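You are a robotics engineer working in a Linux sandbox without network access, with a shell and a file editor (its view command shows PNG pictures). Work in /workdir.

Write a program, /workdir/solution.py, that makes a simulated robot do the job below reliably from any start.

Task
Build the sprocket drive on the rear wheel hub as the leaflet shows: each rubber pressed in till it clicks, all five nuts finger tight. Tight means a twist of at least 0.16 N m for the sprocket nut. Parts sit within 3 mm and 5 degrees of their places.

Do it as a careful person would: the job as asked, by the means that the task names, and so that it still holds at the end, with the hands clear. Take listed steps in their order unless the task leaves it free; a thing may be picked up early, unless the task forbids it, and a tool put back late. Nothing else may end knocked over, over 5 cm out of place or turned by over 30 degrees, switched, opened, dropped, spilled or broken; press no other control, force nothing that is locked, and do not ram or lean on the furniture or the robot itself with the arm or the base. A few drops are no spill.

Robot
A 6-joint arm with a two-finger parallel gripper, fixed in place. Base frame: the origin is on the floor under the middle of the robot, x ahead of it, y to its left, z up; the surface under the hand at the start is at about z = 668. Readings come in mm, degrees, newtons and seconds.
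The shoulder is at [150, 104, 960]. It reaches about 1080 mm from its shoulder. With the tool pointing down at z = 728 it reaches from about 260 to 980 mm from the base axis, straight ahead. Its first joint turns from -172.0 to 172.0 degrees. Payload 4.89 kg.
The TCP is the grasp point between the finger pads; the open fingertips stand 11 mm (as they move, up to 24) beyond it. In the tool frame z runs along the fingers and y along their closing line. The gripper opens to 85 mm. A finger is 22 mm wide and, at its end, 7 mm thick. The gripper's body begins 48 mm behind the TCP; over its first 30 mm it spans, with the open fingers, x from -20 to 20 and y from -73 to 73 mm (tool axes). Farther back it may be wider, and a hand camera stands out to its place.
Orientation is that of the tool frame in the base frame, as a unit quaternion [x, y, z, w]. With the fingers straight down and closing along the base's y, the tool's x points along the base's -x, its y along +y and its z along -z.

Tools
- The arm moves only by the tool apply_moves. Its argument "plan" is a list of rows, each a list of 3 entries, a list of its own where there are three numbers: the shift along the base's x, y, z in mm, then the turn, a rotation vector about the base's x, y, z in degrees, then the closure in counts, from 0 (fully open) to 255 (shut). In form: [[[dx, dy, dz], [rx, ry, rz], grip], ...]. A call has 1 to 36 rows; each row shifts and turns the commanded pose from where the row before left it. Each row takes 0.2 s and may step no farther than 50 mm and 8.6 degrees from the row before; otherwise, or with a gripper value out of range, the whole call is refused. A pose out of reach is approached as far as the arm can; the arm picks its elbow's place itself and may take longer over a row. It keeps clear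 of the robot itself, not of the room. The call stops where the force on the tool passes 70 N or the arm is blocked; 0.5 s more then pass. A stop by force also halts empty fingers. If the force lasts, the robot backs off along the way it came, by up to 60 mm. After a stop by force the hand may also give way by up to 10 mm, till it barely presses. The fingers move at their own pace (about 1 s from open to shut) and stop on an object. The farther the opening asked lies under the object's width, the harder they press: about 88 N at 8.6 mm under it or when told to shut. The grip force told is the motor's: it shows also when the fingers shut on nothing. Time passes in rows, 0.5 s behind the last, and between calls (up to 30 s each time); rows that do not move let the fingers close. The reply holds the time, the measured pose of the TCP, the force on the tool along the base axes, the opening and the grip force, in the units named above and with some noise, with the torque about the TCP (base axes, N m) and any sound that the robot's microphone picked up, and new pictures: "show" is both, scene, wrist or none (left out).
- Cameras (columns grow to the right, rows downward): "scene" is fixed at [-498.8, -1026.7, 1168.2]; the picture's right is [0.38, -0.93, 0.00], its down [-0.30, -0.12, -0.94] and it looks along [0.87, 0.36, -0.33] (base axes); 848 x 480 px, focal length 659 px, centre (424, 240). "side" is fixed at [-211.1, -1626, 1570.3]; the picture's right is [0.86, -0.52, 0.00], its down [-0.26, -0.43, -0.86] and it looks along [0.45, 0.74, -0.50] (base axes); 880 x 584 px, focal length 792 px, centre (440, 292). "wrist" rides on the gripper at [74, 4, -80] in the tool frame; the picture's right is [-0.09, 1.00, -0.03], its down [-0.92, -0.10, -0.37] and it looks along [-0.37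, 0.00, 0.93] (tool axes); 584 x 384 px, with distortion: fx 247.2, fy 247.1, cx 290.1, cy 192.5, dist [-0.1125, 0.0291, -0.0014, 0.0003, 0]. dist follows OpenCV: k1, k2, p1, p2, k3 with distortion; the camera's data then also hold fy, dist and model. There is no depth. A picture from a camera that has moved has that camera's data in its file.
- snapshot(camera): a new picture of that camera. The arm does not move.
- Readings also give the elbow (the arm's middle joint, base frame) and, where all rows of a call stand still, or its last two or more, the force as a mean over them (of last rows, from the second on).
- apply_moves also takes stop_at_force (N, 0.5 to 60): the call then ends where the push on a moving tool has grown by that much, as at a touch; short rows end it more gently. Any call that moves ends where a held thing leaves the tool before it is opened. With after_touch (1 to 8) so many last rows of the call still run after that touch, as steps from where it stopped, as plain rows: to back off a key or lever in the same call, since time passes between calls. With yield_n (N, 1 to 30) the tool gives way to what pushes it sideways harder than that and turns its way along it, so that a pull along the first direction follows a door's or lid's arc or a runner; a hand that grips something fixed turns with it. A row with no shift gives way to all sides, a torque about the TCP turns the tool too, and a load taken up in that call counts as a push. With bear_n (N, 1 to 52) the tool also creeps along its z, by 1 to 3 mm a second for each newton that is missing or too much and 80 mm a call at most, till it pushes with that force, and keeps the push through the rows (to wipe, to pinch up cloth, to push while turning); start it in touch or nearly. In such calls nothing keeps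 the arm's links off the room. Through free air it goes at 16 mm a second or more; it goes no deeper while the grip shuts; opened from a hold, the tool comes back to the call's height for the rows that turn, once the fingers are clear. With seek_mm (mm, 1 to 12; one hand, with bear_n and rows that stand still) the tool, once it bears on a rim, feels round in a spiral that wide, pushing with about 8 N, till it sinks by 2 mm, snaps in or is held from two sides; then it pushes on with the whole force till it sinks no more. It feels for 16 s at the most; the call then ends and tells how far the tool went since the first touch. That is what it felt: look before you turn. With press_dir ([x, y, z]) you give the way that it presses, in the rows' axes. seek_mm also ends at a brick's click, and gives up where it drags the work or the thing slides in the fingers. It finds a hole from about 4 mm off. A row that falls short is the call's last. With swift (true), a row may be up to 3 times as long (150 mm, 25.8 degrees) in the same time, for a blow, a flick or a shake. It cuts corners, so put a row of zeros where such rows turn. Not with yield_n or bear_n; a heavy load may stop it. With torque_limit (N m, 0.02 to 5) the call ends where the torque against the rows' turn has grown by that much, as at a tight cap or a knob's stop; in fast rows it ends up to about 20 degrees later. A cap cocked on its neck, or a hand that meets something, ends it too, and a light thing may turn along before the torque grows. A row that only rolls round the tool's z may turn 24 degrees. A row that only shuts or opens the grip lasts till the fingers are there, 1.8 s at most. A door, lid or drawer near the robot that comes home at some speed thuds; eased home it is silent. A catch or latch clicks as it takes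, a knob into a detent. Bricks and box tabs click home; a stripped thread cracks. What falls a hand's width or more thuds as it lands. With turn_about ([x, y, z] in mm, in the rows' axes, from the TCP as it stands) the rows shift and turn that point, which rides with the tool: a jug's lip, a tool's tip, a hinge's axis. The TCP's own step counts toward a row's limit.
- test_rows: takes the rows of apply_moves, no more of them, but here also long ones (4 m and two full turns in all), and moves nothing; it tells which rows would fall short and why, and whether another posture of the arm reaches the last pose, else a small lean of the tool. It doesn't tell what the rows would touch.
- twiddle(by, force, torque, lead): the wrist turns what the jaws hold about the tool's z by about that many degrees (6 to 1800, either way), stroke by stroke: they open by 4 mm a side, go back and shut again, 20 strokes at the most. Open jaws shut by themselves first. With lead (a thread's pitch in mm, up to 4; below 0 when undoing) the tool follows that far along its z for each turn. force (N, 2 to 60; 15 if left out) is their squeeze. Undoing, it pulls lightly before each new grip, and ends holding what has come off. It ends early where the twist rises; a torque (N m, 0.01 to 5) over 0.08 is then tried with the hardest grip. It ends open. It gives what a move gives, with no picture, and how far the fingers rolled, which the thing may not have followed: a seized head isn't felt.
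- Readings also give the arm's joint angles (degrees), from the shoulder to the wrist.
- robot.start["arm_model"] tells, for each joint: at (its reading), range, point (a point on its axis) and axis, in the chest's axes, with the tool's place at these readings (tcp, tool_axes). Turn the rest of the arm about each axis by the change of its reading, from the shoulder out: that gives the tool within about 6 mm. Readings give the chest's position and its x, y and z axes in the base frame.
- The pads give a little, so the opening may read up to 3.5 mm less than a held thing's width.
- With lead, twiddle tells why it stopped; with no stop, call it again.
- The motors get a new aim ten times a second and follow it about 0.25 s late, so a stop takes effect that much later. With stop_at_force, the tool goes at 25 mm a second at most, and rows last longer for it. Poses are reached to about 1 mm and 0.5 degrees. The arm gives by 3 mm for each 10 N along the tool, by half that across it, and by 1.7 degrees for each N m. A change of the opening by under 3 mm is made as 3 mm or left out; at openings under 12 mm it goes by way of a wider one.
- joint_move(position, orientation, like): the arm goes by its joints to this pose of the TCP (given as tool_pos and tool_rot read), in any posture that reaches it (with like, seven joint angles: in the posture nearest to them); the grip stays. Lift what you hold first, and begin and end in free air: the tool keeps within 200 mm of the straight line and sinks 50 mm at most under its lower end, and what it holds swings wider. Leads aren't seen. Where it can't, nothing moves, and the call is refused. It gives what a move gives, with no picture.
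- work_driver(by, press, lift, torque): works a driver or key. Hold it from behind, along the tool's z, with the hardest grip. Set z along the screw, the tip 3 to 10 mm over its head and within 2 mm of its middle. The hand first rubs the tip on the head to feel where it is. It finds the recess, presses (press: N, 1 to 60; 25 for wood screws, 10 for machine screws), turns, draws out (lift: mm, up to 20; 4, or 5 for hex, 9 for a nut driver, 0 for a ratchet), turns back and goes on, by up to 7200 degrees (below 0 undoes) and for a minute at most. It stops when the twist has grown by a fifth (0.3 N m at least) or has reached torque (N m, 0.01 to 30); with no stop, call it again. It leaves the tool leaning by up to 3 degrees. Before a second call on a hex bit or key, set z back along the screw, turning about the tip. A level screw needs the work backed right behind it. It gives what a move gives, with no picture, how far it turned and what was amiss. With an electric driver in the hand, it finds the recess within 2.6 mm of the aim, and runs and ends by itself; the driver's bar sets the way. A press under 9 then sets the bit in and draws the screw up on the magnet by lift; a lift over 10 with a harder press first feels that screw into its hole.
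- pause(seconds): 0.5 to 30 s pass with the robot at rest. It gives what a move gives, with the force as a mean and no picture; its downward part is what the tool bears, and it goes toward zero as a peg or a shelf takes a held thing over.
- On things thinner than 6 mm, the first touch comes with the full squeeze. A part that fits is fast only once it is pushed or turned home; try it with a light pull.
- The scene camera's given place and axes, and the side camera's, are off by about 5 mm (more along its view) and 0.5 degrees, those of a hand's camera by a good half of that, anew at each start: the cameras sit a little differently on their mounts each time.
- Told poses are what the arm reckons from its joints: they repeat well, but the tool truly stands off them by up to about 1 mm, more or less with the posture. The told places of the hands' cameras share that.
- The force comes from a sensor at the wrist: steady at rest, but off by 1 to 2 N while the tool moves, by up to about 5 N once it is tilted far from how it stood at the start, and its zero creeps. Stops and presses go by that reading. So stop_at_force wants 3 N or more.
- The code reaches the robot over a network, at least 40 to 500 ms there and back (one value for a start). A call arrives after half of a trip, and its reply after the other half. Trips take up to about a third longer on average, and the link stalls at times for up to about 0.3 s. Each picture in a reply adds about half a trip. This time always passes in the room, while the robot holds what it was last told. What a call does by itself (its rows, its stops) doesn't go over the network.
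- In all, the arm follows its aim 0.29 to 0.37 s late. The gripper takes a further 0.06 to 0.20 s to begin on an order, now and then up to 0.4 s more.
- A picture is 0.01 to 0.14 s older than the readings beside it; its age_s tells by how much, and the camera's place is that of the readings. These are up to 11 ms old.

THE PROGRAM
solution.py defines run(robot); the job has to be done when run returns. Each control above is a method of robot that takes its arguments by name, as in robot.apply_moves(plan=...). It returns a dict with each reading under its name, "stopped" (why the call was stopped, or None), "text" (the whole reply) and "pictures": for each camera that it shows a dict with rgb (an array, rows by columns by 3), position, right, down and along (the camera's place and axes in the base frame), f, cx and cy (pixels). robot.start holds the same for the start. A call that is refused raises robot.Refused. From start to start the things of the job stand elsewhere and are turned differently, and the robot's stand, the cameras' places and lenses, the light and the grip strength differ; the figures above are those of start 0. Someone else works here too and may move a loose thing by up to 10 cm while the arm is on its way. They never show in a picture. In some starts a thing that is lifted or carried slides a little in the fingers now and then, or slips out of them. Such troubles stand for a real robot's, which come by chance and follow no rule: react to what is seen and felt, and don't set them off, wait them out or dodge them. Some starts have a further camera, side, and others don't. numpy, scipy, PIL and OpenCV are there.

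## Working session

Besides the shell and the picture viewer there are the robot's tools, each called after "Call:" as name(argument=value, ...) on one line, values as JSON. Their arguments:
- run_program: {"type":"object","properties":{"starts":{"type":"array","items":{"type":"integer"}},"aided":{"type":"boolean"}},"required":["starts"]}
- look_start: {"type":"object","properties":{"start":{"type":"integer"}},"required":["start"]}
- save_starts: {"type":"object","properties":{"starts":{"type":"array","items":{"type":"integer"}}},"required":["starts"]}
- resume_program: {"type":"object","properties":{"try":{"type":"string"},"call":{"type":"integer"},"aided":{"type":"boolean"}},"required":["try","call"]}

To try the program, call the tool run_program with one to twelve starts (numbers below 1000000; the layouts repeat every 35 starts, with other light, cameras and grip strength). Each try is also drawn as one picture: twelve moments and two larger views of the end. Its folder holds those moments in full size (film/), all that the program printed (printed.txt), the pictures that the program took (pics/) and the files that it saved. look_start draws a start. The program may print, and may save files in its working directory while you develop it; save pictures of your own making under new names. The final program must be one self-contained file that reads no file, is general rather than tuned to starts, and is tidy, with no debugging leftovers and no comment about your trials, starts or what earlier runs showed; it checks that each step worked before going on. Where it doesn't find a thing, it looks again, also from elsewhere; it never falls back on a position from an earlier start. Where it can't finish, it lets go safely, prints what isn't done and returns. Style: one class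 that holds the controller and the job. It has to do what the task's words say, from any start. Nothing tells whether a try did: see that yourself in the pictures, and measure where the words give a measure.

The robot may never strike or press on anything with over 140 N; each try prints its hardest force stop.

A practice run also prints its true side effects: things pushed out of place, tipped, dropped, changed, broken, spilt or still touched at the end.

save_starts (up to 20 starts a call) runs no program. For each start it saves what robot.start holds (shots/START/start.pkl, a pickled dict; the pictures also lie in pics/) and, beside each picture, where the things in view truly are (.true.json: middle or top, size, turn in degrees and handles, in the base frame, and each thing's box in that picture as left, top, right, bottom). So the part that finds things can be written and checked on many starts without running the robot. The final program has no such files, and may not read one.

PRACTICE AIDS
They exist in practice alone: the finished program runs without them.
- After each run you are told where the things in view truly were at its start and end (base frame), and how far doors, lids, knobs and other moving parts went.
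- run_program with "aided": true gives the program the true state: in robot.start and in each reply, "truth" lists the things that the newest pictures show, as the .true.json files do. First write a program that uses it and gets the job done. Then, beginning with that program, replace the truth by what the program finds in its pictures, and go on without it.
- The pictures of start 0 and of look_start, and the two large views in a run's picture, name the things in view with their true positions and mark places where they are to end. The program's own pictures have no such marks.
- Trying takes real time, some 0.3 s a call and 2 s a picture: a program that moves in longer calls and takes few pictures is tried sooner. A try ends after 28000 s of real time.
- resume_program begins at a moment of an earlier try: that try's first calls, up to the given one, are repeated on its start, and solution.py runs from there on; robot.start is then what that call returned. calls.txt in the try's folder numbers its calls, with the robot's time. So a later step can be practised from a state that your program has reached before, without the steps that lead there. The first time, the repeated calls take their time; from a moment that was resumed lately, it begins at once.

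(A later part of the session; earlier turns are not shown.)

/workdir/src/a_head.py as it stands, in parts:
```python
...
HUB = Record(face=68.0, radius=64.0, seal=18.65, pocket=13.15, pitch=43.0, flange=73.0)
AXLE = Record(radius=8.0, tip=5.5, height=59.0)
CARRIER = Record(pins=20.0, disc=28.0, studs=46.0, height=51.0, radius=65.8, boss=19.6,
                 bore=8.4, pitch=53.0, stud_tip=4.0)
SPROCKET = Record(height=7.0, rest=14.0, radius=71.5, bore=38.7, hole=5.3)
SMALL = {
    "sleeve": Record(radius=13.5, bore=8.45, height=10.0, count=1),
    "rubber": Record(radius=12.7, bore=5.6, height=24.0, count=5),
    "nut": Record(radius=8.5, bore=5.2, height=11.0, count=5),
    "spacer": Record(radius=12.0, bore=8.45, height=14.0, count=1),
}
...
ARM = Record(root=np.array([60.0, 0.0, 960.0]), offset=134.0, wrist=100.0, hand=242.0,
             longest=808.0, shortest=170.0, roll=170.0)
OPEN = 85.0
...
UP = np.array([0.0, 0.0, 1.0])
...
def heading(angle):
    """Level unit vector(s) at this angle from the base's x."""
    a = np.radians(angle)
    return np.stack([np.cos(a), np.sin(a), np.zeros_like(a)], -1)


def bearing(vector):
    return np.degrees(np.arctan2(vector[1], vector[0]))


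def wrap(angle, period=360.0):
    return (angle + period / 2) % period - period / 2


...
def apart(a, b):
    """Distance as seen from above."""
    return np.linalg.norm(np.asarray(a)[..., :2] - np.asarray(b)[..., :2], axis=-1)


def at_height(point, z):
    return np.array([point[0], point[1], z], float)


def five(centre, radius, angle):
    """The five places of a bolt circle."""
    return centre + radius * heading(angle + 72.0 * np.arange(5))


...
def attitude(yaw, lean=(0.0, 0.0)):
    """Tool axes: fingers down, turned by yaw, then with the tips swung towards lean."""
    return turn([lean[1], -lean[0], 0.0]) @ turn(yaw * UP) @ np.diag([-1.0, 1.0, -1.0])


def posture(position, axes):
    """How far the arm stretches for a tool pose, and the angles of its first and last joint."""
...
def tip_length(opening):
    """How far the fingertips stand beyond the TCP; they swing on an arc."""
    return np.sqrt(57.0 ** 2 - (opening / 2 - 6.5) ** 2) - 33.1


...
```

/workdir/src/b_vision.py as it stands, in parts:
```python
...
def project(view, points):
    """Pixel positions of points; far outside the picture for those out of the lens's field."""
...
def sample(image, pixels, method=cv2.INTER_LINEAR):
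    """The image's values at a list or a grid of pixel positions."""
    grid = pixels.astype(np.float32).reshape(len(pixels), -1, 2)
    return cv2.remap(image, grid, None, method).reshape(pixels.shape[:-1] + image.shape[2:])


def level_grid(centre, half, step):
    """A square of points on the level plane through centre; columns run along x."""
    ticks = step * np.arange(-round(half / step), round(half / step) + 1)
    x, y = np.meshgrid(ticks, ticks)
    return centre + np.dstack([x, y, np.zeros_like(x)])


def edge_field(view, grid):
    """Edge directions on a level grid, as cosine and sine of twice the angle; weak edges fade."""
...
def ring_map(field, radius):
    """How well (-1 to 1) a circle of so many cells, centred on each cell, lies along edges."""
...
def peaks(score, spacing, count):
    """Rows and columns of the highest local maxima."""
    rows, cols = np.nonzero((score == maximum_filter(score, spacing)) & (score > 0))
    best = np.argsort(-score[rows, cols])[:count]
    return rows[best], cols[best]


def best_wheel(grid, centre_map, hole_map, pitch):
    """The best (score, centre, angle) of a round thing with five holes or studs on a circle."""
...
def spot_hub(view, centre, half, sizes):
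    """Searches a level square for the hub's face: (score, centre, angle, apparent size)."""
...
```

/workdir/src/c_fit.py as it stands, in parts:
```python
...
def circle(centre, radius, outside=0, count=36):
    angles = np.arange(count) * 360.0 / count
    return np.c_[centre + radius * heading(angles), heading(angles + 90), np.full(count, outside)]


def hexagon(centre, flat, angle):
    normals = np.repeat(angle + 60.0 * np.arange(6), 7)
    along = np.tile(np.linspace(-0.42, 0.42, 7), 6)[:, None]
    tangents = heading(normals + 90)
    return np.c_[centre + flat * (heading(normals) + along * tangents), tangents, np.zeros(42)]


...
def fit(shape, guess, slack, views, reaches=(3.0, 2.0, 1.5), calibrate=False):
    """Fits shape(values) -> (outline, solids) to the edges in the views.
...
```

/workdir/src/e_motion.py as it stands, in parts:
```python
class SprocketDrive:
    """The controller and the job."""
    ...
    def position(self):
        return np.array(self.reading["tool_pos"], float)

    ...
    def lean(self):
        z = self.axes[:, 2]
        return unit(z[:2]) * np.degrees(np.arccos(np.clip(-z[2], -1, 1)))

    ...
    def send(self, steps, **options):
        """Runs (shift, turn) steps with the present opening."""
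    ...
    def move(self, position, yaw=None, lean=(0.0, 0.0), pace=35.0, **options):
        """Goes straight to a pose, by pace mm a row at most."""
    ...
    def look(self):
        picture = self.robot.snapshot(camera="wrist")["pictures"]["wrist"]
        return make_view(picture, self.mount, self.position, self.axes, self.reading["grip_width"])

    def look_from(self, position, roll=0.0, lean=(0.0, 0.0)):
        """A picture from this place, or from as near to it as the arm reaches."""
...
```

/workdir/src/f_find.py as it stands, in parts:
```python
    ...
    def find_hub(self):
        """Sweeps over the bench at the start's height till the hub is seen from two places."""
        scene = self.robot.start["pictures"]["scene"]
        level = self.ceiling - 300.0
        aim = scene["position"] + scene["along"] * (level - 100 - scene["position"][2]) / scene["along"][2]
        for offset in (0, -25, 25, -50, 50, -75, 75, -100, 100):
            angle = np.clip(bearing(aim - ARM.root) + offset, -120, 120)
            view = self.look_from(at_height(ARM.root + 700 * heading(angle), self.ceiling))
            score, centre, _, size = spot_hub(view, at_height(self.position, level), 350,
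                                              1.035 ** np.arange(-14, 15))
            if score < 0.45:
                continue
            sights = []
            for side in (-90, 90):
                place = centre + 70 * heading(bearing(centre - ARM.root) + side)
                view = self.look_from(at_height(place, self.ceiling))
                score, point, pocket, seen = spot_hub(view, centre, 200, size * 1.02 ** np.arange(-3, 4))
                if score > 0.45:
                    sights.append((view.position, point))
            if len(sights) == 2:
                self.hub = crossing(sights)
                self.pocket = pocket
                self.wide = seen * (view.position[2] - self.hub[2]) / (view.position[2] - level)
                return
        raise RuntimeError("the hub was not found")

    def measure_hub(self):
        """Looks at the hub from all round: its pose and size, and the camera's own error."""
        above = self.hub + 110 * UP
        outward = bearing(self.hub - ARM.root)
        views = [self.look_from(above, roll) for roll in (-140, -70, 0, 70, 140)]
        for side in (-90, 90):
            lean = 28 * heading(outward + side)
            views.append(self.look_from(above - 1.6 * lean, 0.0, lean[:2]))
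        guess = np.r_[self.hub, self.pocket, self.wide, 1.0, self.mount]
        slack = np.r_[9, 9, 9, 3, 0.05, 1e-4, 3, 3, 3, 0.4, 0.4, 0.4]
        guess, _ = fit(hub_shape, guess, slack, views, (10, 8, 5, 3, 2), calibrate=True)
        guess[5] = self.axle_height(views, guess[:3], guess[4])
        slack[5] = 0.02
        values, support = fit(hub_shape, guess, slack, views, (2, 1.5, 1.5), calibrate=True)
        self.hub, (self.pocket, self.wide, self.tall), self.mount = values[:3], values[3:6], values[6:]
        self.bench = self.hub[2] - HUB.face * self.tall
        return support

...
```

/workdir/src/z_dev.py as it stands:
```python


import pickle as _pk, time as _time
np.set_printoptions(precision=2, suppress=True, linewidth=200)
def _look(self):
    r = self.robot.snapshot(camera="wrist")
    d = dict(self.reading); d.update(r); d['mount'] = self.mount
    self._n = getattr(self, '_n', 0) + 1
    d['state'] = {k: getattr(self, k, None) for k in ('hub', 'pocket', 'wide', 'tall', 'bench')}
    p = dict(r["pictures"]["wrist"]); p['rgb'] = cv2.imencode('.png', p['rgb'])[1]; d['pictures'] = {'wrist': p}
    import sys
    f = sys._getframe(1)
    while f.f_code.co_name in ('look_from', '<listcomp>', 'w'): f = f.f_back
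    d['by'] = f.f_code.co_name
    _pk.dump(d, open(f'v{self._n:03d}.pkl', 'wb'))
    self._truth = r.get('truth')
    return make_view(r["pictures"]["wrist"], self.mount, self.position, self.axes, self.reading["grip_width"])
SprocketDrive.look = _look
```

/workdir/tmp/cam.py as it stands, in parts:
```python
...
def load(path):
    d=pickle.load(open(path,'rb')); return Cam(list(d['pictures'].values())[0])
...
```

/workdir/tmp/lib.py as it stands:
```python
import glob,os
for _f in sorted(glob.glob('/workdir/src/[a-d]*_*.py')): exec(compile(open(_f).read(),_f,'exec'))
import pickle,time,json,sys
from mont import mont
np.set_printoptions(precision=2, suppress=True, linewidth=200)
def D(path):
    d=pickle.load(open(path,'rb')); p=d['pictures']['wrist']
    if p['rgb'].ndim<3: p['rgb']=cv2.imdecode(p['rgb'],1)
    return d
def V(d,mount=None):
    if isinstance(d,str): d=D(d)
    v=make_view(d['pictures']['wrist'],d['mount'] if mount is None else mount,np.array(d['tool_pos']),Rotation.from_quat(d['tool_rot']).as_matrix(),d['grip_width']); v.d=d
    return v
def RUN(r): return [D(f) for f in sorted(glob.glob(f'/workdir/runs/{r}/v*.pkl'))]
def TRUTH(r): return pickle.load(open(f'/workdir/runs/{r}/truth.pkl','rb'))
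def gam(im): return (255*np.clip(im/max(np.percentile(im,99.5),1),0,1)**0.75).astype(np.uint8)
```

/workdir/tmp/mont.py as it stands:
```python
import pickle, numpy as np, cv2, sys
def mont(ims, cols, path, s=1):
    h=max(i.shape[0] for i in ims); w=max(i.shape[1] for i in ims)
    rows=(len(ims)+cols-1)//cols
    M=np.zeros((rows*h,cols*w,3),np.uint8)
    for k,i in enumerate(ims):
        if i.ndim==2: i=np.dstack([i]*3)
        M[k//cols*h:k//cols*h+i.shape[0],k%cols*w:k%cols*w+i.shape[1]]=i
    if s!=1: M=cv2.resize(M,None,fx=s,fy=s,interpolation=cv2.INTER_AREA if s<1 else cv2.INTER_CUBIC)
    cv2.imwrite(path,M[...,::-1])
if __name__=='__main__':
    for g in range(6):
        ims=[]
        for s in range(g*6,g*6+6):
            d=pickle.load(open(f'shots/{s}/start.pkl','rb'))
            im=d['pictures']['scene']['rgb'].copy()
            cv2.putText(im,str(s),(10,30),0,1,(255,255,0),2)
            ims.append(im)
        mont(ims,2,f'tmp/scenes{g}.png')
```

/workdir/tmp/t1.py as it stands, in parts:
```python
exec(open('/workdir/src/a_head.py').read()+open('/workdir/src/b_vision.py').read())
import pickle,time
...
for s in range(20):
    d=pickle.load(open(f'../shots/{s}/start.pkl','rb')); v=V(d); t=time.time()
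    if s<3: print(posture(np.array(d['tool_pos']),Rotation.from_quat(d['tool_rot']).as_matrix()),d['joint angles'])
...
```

```bash
cd /workdir/tmp
cat > t3.py <<'E'
from lib import *
ims=[]
for r in ['006_start0','006_start7','006_start20','006_start34']:
    ds=RUN(r); st=ds[-1]['state']
    vs=[V(d) for d in ds if d['by']=='work'][:6]
    c=at_height(st['hub']-80*heading(bearing(st['hub']-ARM.root)),st['bench']+10)
    g=level_grid(c,450,1.3); acc=0; W=0
    for v in vs:
        px=project(v,g); w=sample(v.clear,px)*np.exp(-apart(g,v.position)/12); acc=acc+sample(v.rgb,px)*w[...,None]; W=W+w
    im=gam(acc/np.maximum(W,1e-40)[...,None]); im[abs(apart(g,ARM.root)-915)<0.7]=255; ims.append(im[::-1])
mont(ims,2,'m.png')
S={}
for s in range(35):
    for x in json.load(open(f'../shots/{s}/pics/000_scene.true.json'))['things']: S.setdefault(x['name'],{})[s]=x['size']+[x['centre'][2]]
ca=np.array([S['sprocket carrier'][s] for s in range(35)])
for n in ['cush rubber','sprocket nut','distance sleeve','wheel spacer','rear sprocket']:
    a=np.array([S[n][s] for s in range(35)]); print(n,(a[:,:3]/ca[:,:3]).mean(0)*[132,132,51],(a[:,:3]/ca[:,:3]).std(0)*[132,132,51], ((a[:,3]-ca[:,3])/ca[:,2]*51+25.5).mean())
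print(ca.mean(0),ca.min(0),ca.max(0))
E
python3 t3.py
```

```text
cush rubber [25.96 24.76 24.05] [0.27 0.28 0.3 ] 12.031677242633153
sprocket nut [17.01 19.6  10.98] [0.31 0.25 0.31] 5.561453642840634
distance sleeve [28.06 26.61  9.96] [0.27 0.3  0.31] 5.0712399821571585
wheel spacer [24.96 23.78 13.98] [0.27 0.29 0.28] 7.0276213964202
rear sprocket [143.09 143.14   6.99] [0.45 0.45 0.27] 17.221318721045932
[135.09 135.09  53.57 789.17] [113. 113.  44. 683.] [150. 150.  63. 915.]
```

View /workdir/tmp/m.png

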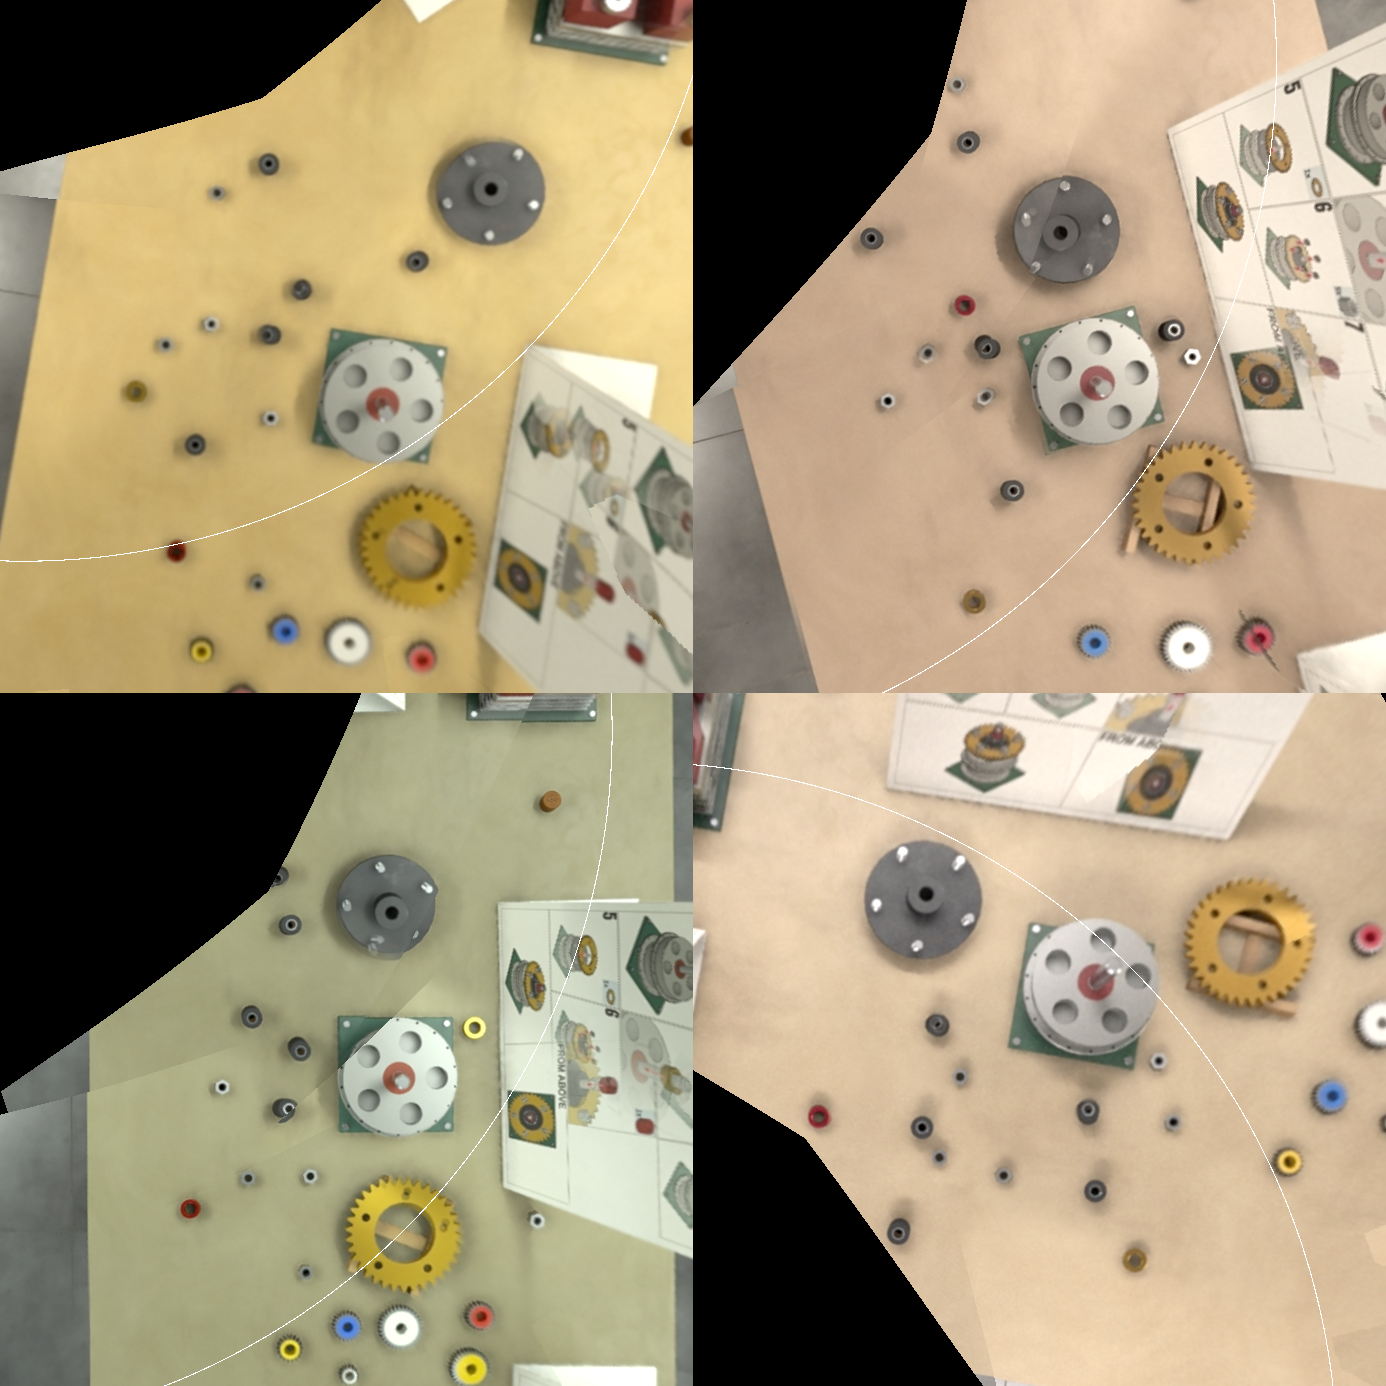

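```bash
cd /workdir
cat > src/d_parts.py <<'E'
# ---------------------------------------------------------------- the parts in pictures

def tint(rgb):
    """Colour without brightness: the logarithms of red and of blue over green."""
    rgb = np.log(np.asarray(rgb) + 3.0)
    return rgb[..., [0, 2]] - rgb[..., [1]]


def ring_colour(view, centre, radius):
    return np.median(sample(view.rgb, project(view, circle(centre, radius)[:, :3])), 0)


def bare_bench(view, grid, bench_tint):
    """Which cells of a grid on the bench are in sight, and which of them show bare bench."""
    pixels = project(view, grid)
    seen = sample(view.clear, pixels) > 0.99
    rgb = cv2.GaussianBlur(sample(view.rgb, pixels), (0, 0), 0.8)
    slope = np.linalg.norm([cv2.Sobel(np.log(rgb + 10), -1, dx, 1 - dx, scale=0.125)
                            for dx in (0, 1)], axis=(0, 3))
    smooth = seen & (slope < 0.07)
    _, patch, stats, _ = cv2.connectedComponentsWithStats(smooth.astype(np.uint8), connectivity=4)
    alike = np.linalg.norm(tint(rgb) - bench_tint, axis=2) < 0.1
    share = np.bincount(patch.ravel(), alike.ravel()) / stats[:, cv2.CC_STAT_AREA].clip(1)
    bare = smooth & ((share > 0.5) & (stats[:, cv2.CC_STAT_AREA] > 300))[patch]
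    return seen, seen & (cv2.dilate(bare.astype(np.uint8), np.ones((3, 3))) > 0)


def part_outline(kind, top, angle, wide, tall):
    """Outline and solids of an upright part whose highest face is centred on top."""
    if kind == "carrier":
        disc, tips = (top - UP * (CARRIER.height - z) * tall for z in (CARRIER.disc, CARRIER.studs))
        studs = five(tips, CARRIER.pitch * wide, angle)
        rings = [circle(p, CARRIER.stud_tip * wide, count=20) for p in studs]
        rings += [circle(disc, CARRIER.radius * wide), circle(top, CARRIER.boss * wide),
                  circle(top, CARRIER.bore * wide, 1)]
        return np.vstack(rings), [(*disc, top[2], CARRIER.boss * wide)]
    if kind == "sprocket":
        rings = [circle(p, SPROCKET.hole * wide, count=20)
                 for p in five(top, CARRIER.pitch * wide, angle)]
        return np.vstack(rings + [circle(top, SPROCKET.bore * wide, count=60)]), []
    size = SMALL[kind]
    rim = hexagon(top, size.radius * wide, angle) if kind == "nut" else circle(top, size.radius * wide)
    return np.vstack([circle(top, size.bore * wide, 1), rim]), []


def has_colour(kind, colour, white):
    """Whether a top face's colour suits the kind: red, golden or colourless."""
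    red, blue = tint(colour) - white
    if kind == "spacer":
        return red > 0.6
    if kind in ("sleeve", "sprocket"):
        return red < 0.6 and blue < -0.5
    return red < 0.35 and blue > -0.4


def spot_parts(view, kind, centre, half, wide, tall):
    """Rough (score, top, angle) of upright parts of a kind whose tops lie level with centre."""
    step = (view.position[2] - centre[2]) / view.focal[0]
    step = min(step, 1.0) if kind in SMALL else step
    grid = level_grid(centre, half, step)
    field = edge_field(view, grid)

    def rings(radius, below=0.0):
        level = edge_field(view, grid - UP * below * tall) if below else field
        return ring_map(level, radius * wide / step)

    if kind == "sprocket":
        return [best_wheel(grid, rings(SPROCKET.bore), rings(SPROCKET.hole), CARRIER.pitch * wide)]
    if kind == "carrier":
        body = (rings(CARRIER.radius, CARRIER.height - CARRIER.disc) + rings(CARRIER.bore)) / 2
        studs = rings(CARRIER.stud_tip, CARRIER.height - CARRIER.studs)
        return [best_wheel(grid, body, studs, CARRIER.pitch * wide)]
    score = 0.6 * rings(SMALL[kind].bore) + 0.4 * rings(SMALL[kind].radius + 0.4 * (kind == "nut"))
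    found = []
    for row, col in zip(*peaks(score, int(15 / step), 25)):
        angles = np.arange(0.0, 60.0, 4.0)
        sides = np.array([hexagon(np.zeros(3), SMALL["nut"].radius * wide / step, a) for a in angles])
        cells, twice = sides[..., :2] + (col, row), 2 * np.arctan2(sides[..., 4], sides[..., 3])
        match = -(sample(field[0], cells) * np.cos(twice) + sample(field[1], cells) * np.sin(twice))
        found.append((score[row, col], grid[row, col], angles[match.sum(1).argmax()]))
    return found


E
cd tmp; cat > t4.py <<'E'
from lib import *
NAMES={'sleeve':'distance sleeve','rubber':'cush rubber','nut':'sprocket nut','spacer':'wheel spacer','carrier':'sprocket carrier','sprocket':'rear sprocket'}
def recal(r):
    ds=RUN(r); st=dict(ds[-1]['state']); m=ds[-1]['mount']
    vs=[V(d) for d in ds if d['by']=='find_hub'][-2:]+[V(d) for d in ds if d['by']=='measure_hub']
    x,sup=fit(hub_shape,np.r_[st['hub'],st['pocket'],st['wide'],st['tall'],m],np.r_[9,9,9,3,.05,.05,3,3,3,.4,.4,.4],vs,(6,4,2,1.5,1.5),calibrate=True)
    T=TRUTH(r); b=[t for t in T if t['name']=='sprocket carrier'][0]['foot_top_z'][0]
    white=np.median([tint(ring_colour(v,x[:3],60*x[4])) for v in vs],0)
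    bt=np.median([tint(ring_colour(v,at_height(x[:3]-150*heading(bearing(x[:3]-ARM.root)),b),60)) for v in vs[:2]],0)
    return Record(hub=x[:3],wide=x[4],tall=x[5]*1.015,bench=b,white=white,bt=bt,T=T,views=[V(d,x[6:]) for d in ds if d['by']=='work'])
if __name__=='__main__':
  ims=[];R={}
  for r in ['006_start0','006_start7','006_start20','006_start34']:
    s=recal(r); print(r,s.white,s.bt)
    g=level_grid(at_height(s.hub-80*heading(bearing(s.hub-ARM.root)),s.bench),450,1.5)
    B=[bare_bench(v,g,s.bt) for v in s.views[:6]]
    im=np.dstack([np.any([b[1] for b in B],0)*255,sum(b[1]*1. for b in B)/np.maximum(sum(b[0]*1. for b in B),1)*255,np.any([b[0] for b in B],0)*100]).astype(np.uint8); ims.append(im[::-1])
    for i,v in enumerate(s.views):
        for k in NAMES:
            h=(SMALL[k].height if k in SMALL else 51 if k=='carrier' else 20.7)*s.tall
            tr=np.array([t['centre'] for t in s.T if t['name']==NAMES[k]])
            c=at_height(v.d['tool_pos'],s.bench+h); half=250 if i<6 else 100
            for sc,top,a in spot_parts(v,k,c,half,s.wide,s.tall):
                if sc<0.25: continue
                rr=(SMALL[k].bore*.4+SMALL[k].radius*.6) if k in SMALL else 45 if k=='sprocket' else 14
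                col=ring_colour(v,top,rr*s.wide); ok=apart(tr,top).min()<6
                if not has_colour(k,col,s.white):
                    if ok: print('colour rej',k,col)
                    continue
                x,sup=fit(lambda q:part_outline(k,q[:3],q[3],s.wide,s.tall),np.r_[top,a],[2,2,.01,5],[v],(2,1.5))
                dark=ring_colour(v,top,3.).sum()/col.sum()
                R.setdefault((k,i<6,ok),[]).append((round(float(sc),2),round(float(sup),2),round(float(dark),2)))
  for k in sorted(R): print(k,len(R[k]),sorted(R[k],key=lambda t:(t[0]+t[1])*(1 if k[2] else -1))[:5],np.median(R[k],0))
  mont(ims,2,'m.png')
E
time python3 t4.py
```

```text
006_start0 [ 0.   -0.12] [ 0.18 -0.56]
006_start7 [ 0.05 -0.09] [ 0.04 -0.22]
006_start20 [-0.07 -0.09] [0. 0.]
006_start34 [ 0.03 -0.05] [ 0.16 -0.25]
('carrier', False, np.False_) 1 [(0.27, 0.2, 0.1)] [0.27 0.2  0.1 ]
('carrier', False, np.True_) 4 [(0.82, 0.42, 0.04), (0.82, 0.5, 0.03), (0.77, 0.58, 0.03), (0.8, 0.64, 0.05)] [0.81 0.54 0.04]
('carrier', True, np.False_) 5 [(0.27, 0.33, 0.54), (0.32, 0.22, 0.14), (0.33, 0.2, 0.23), (0.27, 0.26, 1.5), (0.25, 0.25, 1.27)] [0.27 0.25 0.54]
('carrier', True, np.True_) 10 [(0.55, 0.55, 0.07), (0.65, 0.61, 0.07), (0.8, 0.51, 0.07), (0.73, 0.58, 0.05), (0.84, 0.5, 0.03)] [0.81 0.59 0.06]
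('nut', False, np.False_) 91 [(0.87, 0.81, 0.02), (0.97, 0.56, 0.05), (0.8, 0.54, 0.11), (0.91, 0.4, 0.08), (0.86, 0.42, 0.08)] [0.35 0.28 0.85]
('nut', False, np.True_) 21 [(0.64, 0.42, 0.15), (0.51, 0.86, 0.23), (0.62, 0.76, 0.14), (0.9, 0.54, 0.01), (0.94, 0.58, 0.05)] [0.82 0.81 0.19]
('nut', True, np.False_) 362 [(0.9, 0.82, 0.29), (0.94, 0.78, 0.34), (0.94, 0.76, 0.14), (0.93, 0.73, 0.44), (0.87, 0.78, 0.25)] [0.46 0.37 0.83]
('nut', True, np.True_) 60 [(0.52, 0.37, 0.28), (0.46, 0.58, 0.35), (0.75, 0.37, 0.47), (0.75, 0.38, 0.16), (0.81, 0.33, 0.34)] [0.81 0.56 0.25]
('rubber', False, np.False_) 82 [(0.68, 0.31, 0.14), (0.66, 0.24, 0.34), (0.59, 0.31, 0.26), (0.45, 0.35, 0.03), (0.42, 0.36, 0.03)] [0.36 0.23 0.84]
('rubber', False, np.True_) 18 [(0.32, 0.62, 0.48), (0.45, 0.57, 0.51), (0.55, 0.58, 0.3), (0.57, 0.62, 0.64), (0.77, 0.6, 0.3)] [0.85 0.61 0.36]
('rubber', True, np.False_) 351 [(0.85, 1.0, 0.32), (0.9, 0.94, 0.32), (0.93, 0.6, 0.28), (0.88, 0.53, 0.41), (0.76, 0.64, 0.37)] [0.44 0.31 1.06]
('rubber', True, np.True_) 58 [(0.42, 0.44, 0.38), (0.42, 0.47, 0.54), (0.44, 0.51, 0.38), (0.81, 0.24, 1.04), (0.66, 0.43, 0.59)] [0.79 0.49 0.47]
('sleeve', False, np.False_) 3 [(0.27, 0.29, 0.71), (0.26, 0.25, 0.83), (0.31, 0.19, 0.78)] [0.27 0.25 0.78]
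('sleeve', False, np.True_) 3 [(0.73, 0.54, 0.62), (0.75, 0.53, 0.43), (0.74, 0.56, 0.57)] [0.74 0.54 0.57]
('sleeve', True, np.False_) 34 [(0.91, 0.64, 0.23), (0.9, 0.62, 0.34), (0.93, 0.44, 0.24), (0.74, 0.4, 0.45), (0.7, 0.35, 0.33)] [0.34 0.29 0.46]
('sleeve', True, np.True_) 10 [(0.56, 0.32, 0.81), (0.6, 0.43, 0.9), (0.69, 0.47, 0.66), (0.67, 0.49, 0.75), (0.66, 0.57, 0.74)] [0.67 0.54 0.74]
('spacer', False, np.False_) 1 [(0.3, 0.29, 0.71)] [0.3  0.29 0.71]
('spacer', False, np.True_) 5 [(0.78, 0.36, 0.22), (0.75, 0.44, 0.44), (0.72, 0.5, 0.15), (0.83, 0.54, 0.05), (0.91, 0.89, 0.08)] [0.78 0.5  0.15]
('spacer', True, np.False_) 5 [(0.54, 0.38, 0.32), (0.4, 0.42, 0.31), (0.27, 0.26, 0.89), (0.31, 0.17, 0.97), (0.27, 0.19, 0.97)] [0.31 0.26 0.89]
('spacer', True, np.True_) 9 [(0.77, 0.29, 0.28), (0.66, 0.4, 0.9), (0.8, 0.31, 0.59), (0.74, 0.39, 0.93), (0.81, 0.33, 0.32)] [0.8  0.39 0.47]
('sprocket', False, np.True_) 1 [(0.67, 0.96, 0.99)] [0.67 0.96 0.99]
('sprocket', True, np.True_) 4 [(0.71, 0.65, 1.32), (0.71, 0.86, 1.61), (0.8, 0.91, 1.11), (0.94, 0.91, 0.97)] [0.76 0.89 1.22]
real	0m49.578s
user	0m49.470s
sys	0m0.789s
```

View /workdir/tmp/m.png

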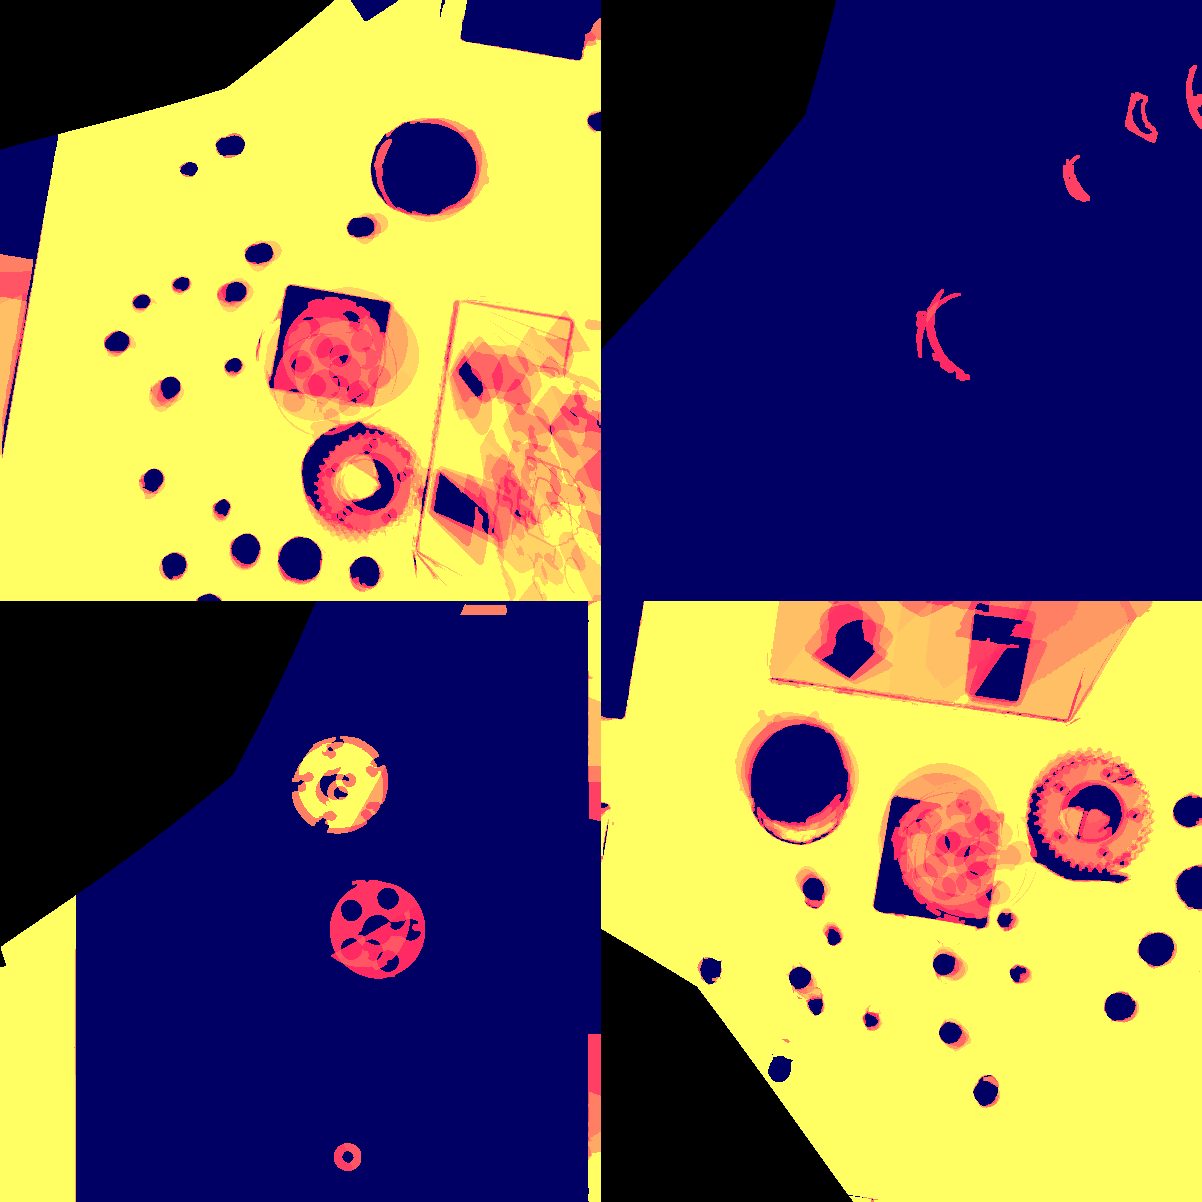

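```bash
cd /workdir; python3 - <<'E'
import re
s=open('src/d_parts.py').read()
a=s.index('def bare_bench'); b=s.index('def part_outline')
s=s[:a]+'''def bare_bench(view, grid, bench_tint, white):
    """Which cells of a grid on the bench are in sight, and which of them show bare bench."""
    pixels = project(view, grid)
    seen = sample(view.clear, pixels) > 0.99
    rgb = cv2.GaussianBlur(sample(view.rgb, pixels), (0, 0), 0.8)
    slope = np.hypot(*(cv2.Sobel(np.log(rgb.mean(2) + 10), -1, dx, 1 - dx, scale=0.125)
                       for dx in (0, 1)))
    off_colour = np.linalg.norm(tint(cv2.blur(rgb, (3, 3))) - bench_tint, axis=2)
    alike = off_colour < 0.03 + 0.3 * np.linalg.norm(bench_tint - white)
    plain = cv2.medianBlur((seen & alike & (slope < 0.07)).astype(np.uint8), 3)
    plain = cv2.morphologyEx(plain, cv2.MORPH_OPEN, np.ones((3, 3)))
    _, patch, stats, _ = cv2.connectedComponentsWithStats(plain, connectivity=4)
    plain &= (stats[:, cv2.CC_STAT_AREA] > 600)[patch]
    return seen, seen & (cv2.dilate(plain, np.ones((3, 3))) > 0)


'''+s[b:]
open('src/d_parts.py','w').write(s)
E
cd tmp; cat > t5.py <<'E'
from lib import *
ims=[]
for s in [1,3,4,6,7,8,9,10,11,14,15,18,21,22,25,26,28,29,30,33]:
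    d=pickle.load(open(f'../shots/{s}/start.pkl','rb')); v=V(d,np.zeros(6))
    T=json.load(open(f'../shots/{s}/pics/000_scene.true.json'))['things']
    ca=[t for t in T if t['name']=='sprocket carrier'][0]; sp=[t for t in T if t['name']=='rear sprocket'][0]
    c=(np.array(ca['centre'])+sp['centre'])/2; c=at_height(c-100*heading(bearing(c)),ca['foot_top_z'][0])
    f=spot_hub(v,c+70*UP,220,1.035**np.arange(-5,6))
    white=tint(ring_colour(v,f[1],60*f[3])) if f[0]>.5 else np.array([0,-.07])
    g=level_grid(c,330,1.5); px=project(v,g); ok=(sample(v.clear,px)>.99)&(apart(g,c)<220)
    bt=np.median(tint(sample(v.rgb,px))[ok],0)
    seen,bare=bare_bench(v,g,bt,white)
    im=gam(sample(v.rgb,px)); im[~bare]=im[~bare]*np.array([.6,.6,.6])+np.array([0,0,100]); im[~seen]=0
    cv2.putText(im,f'{s} {np.linalg.norm(bt-white):.2f}',(5,25),0,.8,(255,255,0),2); ims.append(im)
mont(ims,5,'m.png',0.7)
E
python3 t5.py
```

```text
(no output)
```

View /workdir/tmp/m.png

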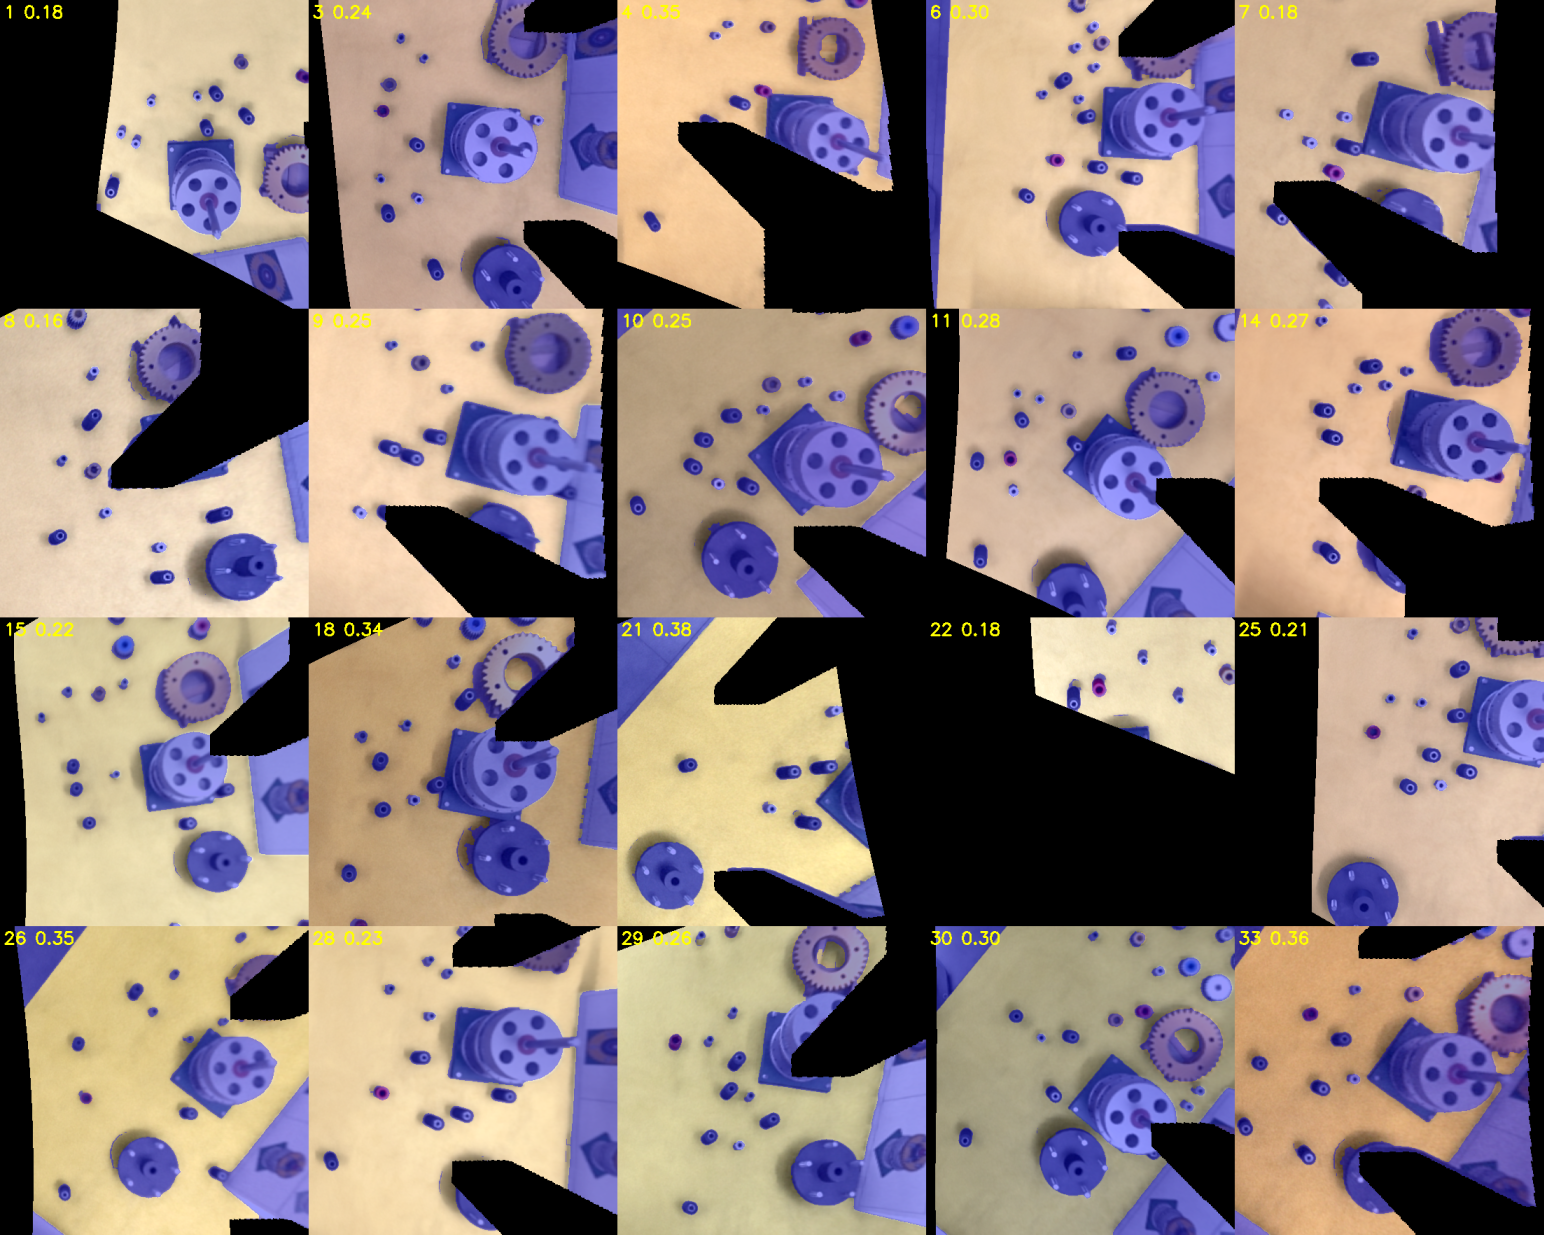

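```bash
cd /workdir
python3 - <<'E'
s=open('src/a_head.py').read().replace('height=59.0','height=58.2'); open('src/a_head.py','w').write(s)
s=open('src/f_find.py').read()
s=s.replace("            sights = []\n","            views, sights = [], []\n").replace("                    sights.append((view.position, point))\n","                    views.append(view)\n                    sights.append((view.position, point))\n").replace("level)\n                return\n","level)\n                return views\n")
a=s.index('    def measure_hub'); b=s.index('        guess = np.r_[self.hub')
s=s[:a]+'''    def measure_hub(self, views):
        """Looks at the hub from all round: its pose and size, and the camera's own error."""
        above = self.hub + 110 * UP
        outward = bearing(self.hub - ARM.root)
        views = views + [self.look_from(above + 70 * heading(outward + side)) for side in (100, -100)]
        views += [self.look_from(above, roll) for roll in (-135, -45, 45, 135)]
'''+s[b:]
open('src/f_find.py','w').write(s)
E
cat > src/x_mech.py <<'E'
    def log(self, tag):
        r = self.reading
        skip = ('stopped','text','clock','tool_pos','tool_rot','wrist_force','ft_torque','grip_width','finger_force','joint angles','elbow','chest position','chest axes','truth','pictures',"joints allow a turn about the tool's z of", 'mean force')
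        print(f"{tag}: t{r['clock']} d{self.position-self.hub} F{r['wrist_force']} T{r['ft_torque']} w{r['grip_width']} f{r['finger_force']}", (r['stopped'] or '')[:150].replace('the force on the tool changed by as much as was asked; the commanded pose now lies on the row','TOUCH'), {k: v for k, v in r.items() if k not in skip} or '')

    def grip(self, opening):
        self.opening = float(np.clip(opening, 0, OPEN))
        self.send([(np.zeros(3), np.zeros(3))] * 2)

    def settle(self, position, yaw, lean=(0.0, 0.0), pace=35.0):
        for _ in range(4):
            self.move(position, yaw, lean, pace)
            if np.linalg.norm(self.position - position) < 0.2:
                break

    def lower(self, depth, force, pace=2.0):
        count = int(depth / pace) + 1
        self.send([(-UP * depth / count, np.zeros(3))] * count, stop_at_force=force)

    def tru(self, name, near):
        self.look()
        L = [t for t in self._truth if t['name'] == name]
        if L:
            t = min(L, key=lambda t: apart(t['centre'], near)); print('   truth', name, np.array(t['centre']) - self.hub, t['yaw'], t['tilt'])

    def pick(self, kind, name, k, tipz):
        T = self.robot.start['truth']
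        p = sorted([np.array(t['centre']) for t in T if t['name'] == name], key=lambda p: apart(p, ARM.root))[k]
        h = (SMALL[kind].height if kind in SMALL else 51 if kind == 'carrier' else 20.7) * self.tall
        self.move(at_height(self.position, self.hub[2] + 125))
        width = 2 * (SMALL[kind].radius if kind in SMALL else CARRIER.boss if kind == 'carrier' else 16.4) * self.wide
        self.opening = width + 14 if kind in SMALL else OPEN
        self.move(at_height(p, self.hub[2] + 125))
        v = self.look_from(at_height(p, self.bench + h + 55))
        sc, top, a = spot_parts(v, kind, at_height(p, self.bench + h), 25 if kind in SMALL else 100, self.wide, self.tall)[0]
        shape = lambda q: part_outline(kind, q[:3], q[3], self.wide, self.tall)
        x, sup = fit(shape, np.r_[top, a], [2, 2, .01, 5], [v])
        top, a = x[:3], x[3]
        yaw = self.yaw
        if kind == 'nut': yaw += wrap(a - 90 - yaw, 60)
        if kind == 'carrier': yaw += wrap(a - yaw, 36)
        g = top.copy()
        if kind == 'sprocket':
            yaw += wrap(a + 36 - 90 - yaw, 72); g = top + 55 * self.wide * heading(yaw + 90)
        self.grip(width + 14)
        g = at_height(g, self.bench + tipz + tip_length(width))
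        self.settle(g + 25 * UP, yaw); self.settle(g, yaw, pace=8)
        self.grip(width - (4 if kind in ('rubber',) else 10)); self.log(f'gripped {kind} {width:.1f} sc {sc:.2f} {top - p}')
        off = top - self.position; a0 = a - self.yaw
        self.move(at_height(g, self.hub[2] + 125 + (20 if kind == 'carrier' else 0))); v = self.look()
        x, sup = fit(shape, np.r_[self.position + off, a0 + self.yaw], [2, 2, .01, 5], [v])
        x2, sup2 = fit(shape, x, [2, 2, 3, 5], [v])
        print('  in hand', (x[:3] - self.position - off) @ self.axes, round(sup, 2), (x2[:3] - self.position - off) @ self.axes, round(x[3] - a0 - self.yaw, 1), self.reading['wrist_force'], self._n)
        return (x[:3] - self.position) @ self.axes, x[3] - self.yaw, h, width

    def work(self):
        sup = self.measure_hub(self.find_hub())
        _pk.dump(self.robot.start['truth'], open('truth.pkl', 'wb'))
        print('hub', self.hub, self.pocket, self.wide, self.tall, self.mount, self.bench)
        y0 = posture(self.hub, attitude(0))[1]
        top = self.hub + AXLE.height * self.tall * UP
        self.opening = 0
        self.settle(top + 35 * UP, y0); self.lower(25, 4, 1); self.log('axle')
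        dz = self.position[2] - tip_length(0) - top[2]
        v = self.look()
        self.mount[:3] += v.told_axes @ (dz * UP); self.hub = self.hub + dz * UP; self.bench += dz; top = top + dz * UP
        self.move(top + 50 * UP); q = np.array([640, -110, top[2] + 50]); self.move(q); self.settle(at_height(q, self.bench + 30), y0); self.lower(20, 4, 1)
        print('dz', dz, 'bench', self.bench, self.position[2] - tip_length(0)); self.bench = self.position[2] - tip_length(0)
        off, a, h, w = self.pick('sleeve', 'distance sleeve', 0, 2)
        self.settle(top + (h + 8) * UP - attitude(y0) @ off, y0); self.log('over')
        self.lower(85, 8, 3); self.log(f'down {(self.position + self.axes @ off - self.hub)[2] - h:.1f}')
        self.grip(w + 10); self.move(top + 50 * UP); self.tru('distance sleeve', self.hub)
        for k, p in enumerate(five(self.hub, HUB.pitch * self.wide, self.pocket)):
            off, a, h, w = self.pick('rubber', 'cush rubber', k, 14 * self.tall)
            yaw = y0 + wrap(bearing(p - self.hub) - y0, 180)
            self.move(at_height(p, self.position[2]), yaw)
            self.settle(p + (h + 5) * UP - attitude(yaw) @ off, yaw)
            self.lower(19, 10, 1); self.log(f'down {(self.position + self.axes @ off - self.hub)[2] - h:.1f}')
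            self.grip(w + 8); self.move(p + (h + 26) * UP); self.grip(8)
            self.lower(30, 5, 1); self.log(f'touch {self.position[2] - tip_length(8) - self.hub[2]:.1f}')
            if k < 2:
                for i in range(7):
                    self.send([(-UP, np.zeros(3))] * 2 + [(np.zeros(3), np.zeros(3))] * 2); self.log(f'  press {self.position[2] - tip_length(8) - self.hub[2]:.1f}')
            else:
                self.send([(np.zeros(3), np.zeros(3))] * 10, bear_n=50); self.log(f'  bear {self.position[2] - tip_length(8) - self.hub[2]:.1f}')
            self.move(self.position + 30 * UP); self.tru('cush rubber', p)
        off, a, h, w = self.pick('carrier', 'sprocket carrier', 0, 35 * self.tall)
        yaw = y0 + wrap(self.pocket + 36 - a - y0, 72)
        self.move(at_height(self.hub, self.position[2]), yaw)
        self.settle(top + (h - 20 * self.tall + 8) * UP - attitude(yaw) @ off, yaw); self.log('over')
        self.lower(85, 10, 3); self.log(f'down top {(self.position + self.axes @ off - self.hub)[2]:.1f}')
        self.grip(w + 10); self.opening = OPEN; self.move(self.position + 60 * UP); self.tru('sprocket carrier', self.hub)
        off, a, h, w = self.pick('sprocket', 'rear sprocket', 0, 14.5 * self.tall)
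        yaw = y0 + wrap(self.pocket + 36 - a - y0, 72)
        self.move(at_height(self.hub - attitude(yaw) @ off, self.position[2]), yaw)
        self.settle(top + 15 * UP - attitude(yaw) @ off, yaw); self.log('over')
        self.lower(70, 10, 2); self.log(f'down top {(self.position + self.axes @ off - self.hub)[2]:.1f}'); self.look()
        self.grip(w + 6); self.log('open'); self.move(self.position + 70 * UP); self.tru('rear sprocket', self.hub)
        for k, p in enumerate(five(self.hub + 36 * self.tall * UP, CARRIER.pitch * self.wide, self.pocket + 36)[:2]):
            off, a, h, w = self.pick('nut', 'sprocket nut', k, 2.5)
            self.move(at_height(p, self.position[2]), y0)
            self.settle(p + (h + 5) * UP - attitude(y0) @ off, y0)
            self.lower(15, 5, 1); self.log(f'down {(self.position + self.axes @ off - p)[2] - h:.1f}')
            for i in range(3):
                self.reading = self.robot.twiddle(by=1800, lead=1.5, torque=0.25); self.log('twiddle')
                if i == 0 and k == 0: print(self.reading['text'])
                if self.reading['stopped']: break
            self.opening = self.reading['grip_width']
            self.move(self.position + 40 * UP); self.tru('sprocket nut', p)


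def run(robot):
    SprocketDrive(robot).work()
E
cd src; cat a_head.py b_vision.py c_fit.py d_parts.py e_motion.py f_find.py x_mech.py z_dev.py > ../solution.py
```

```text
(no output)
```

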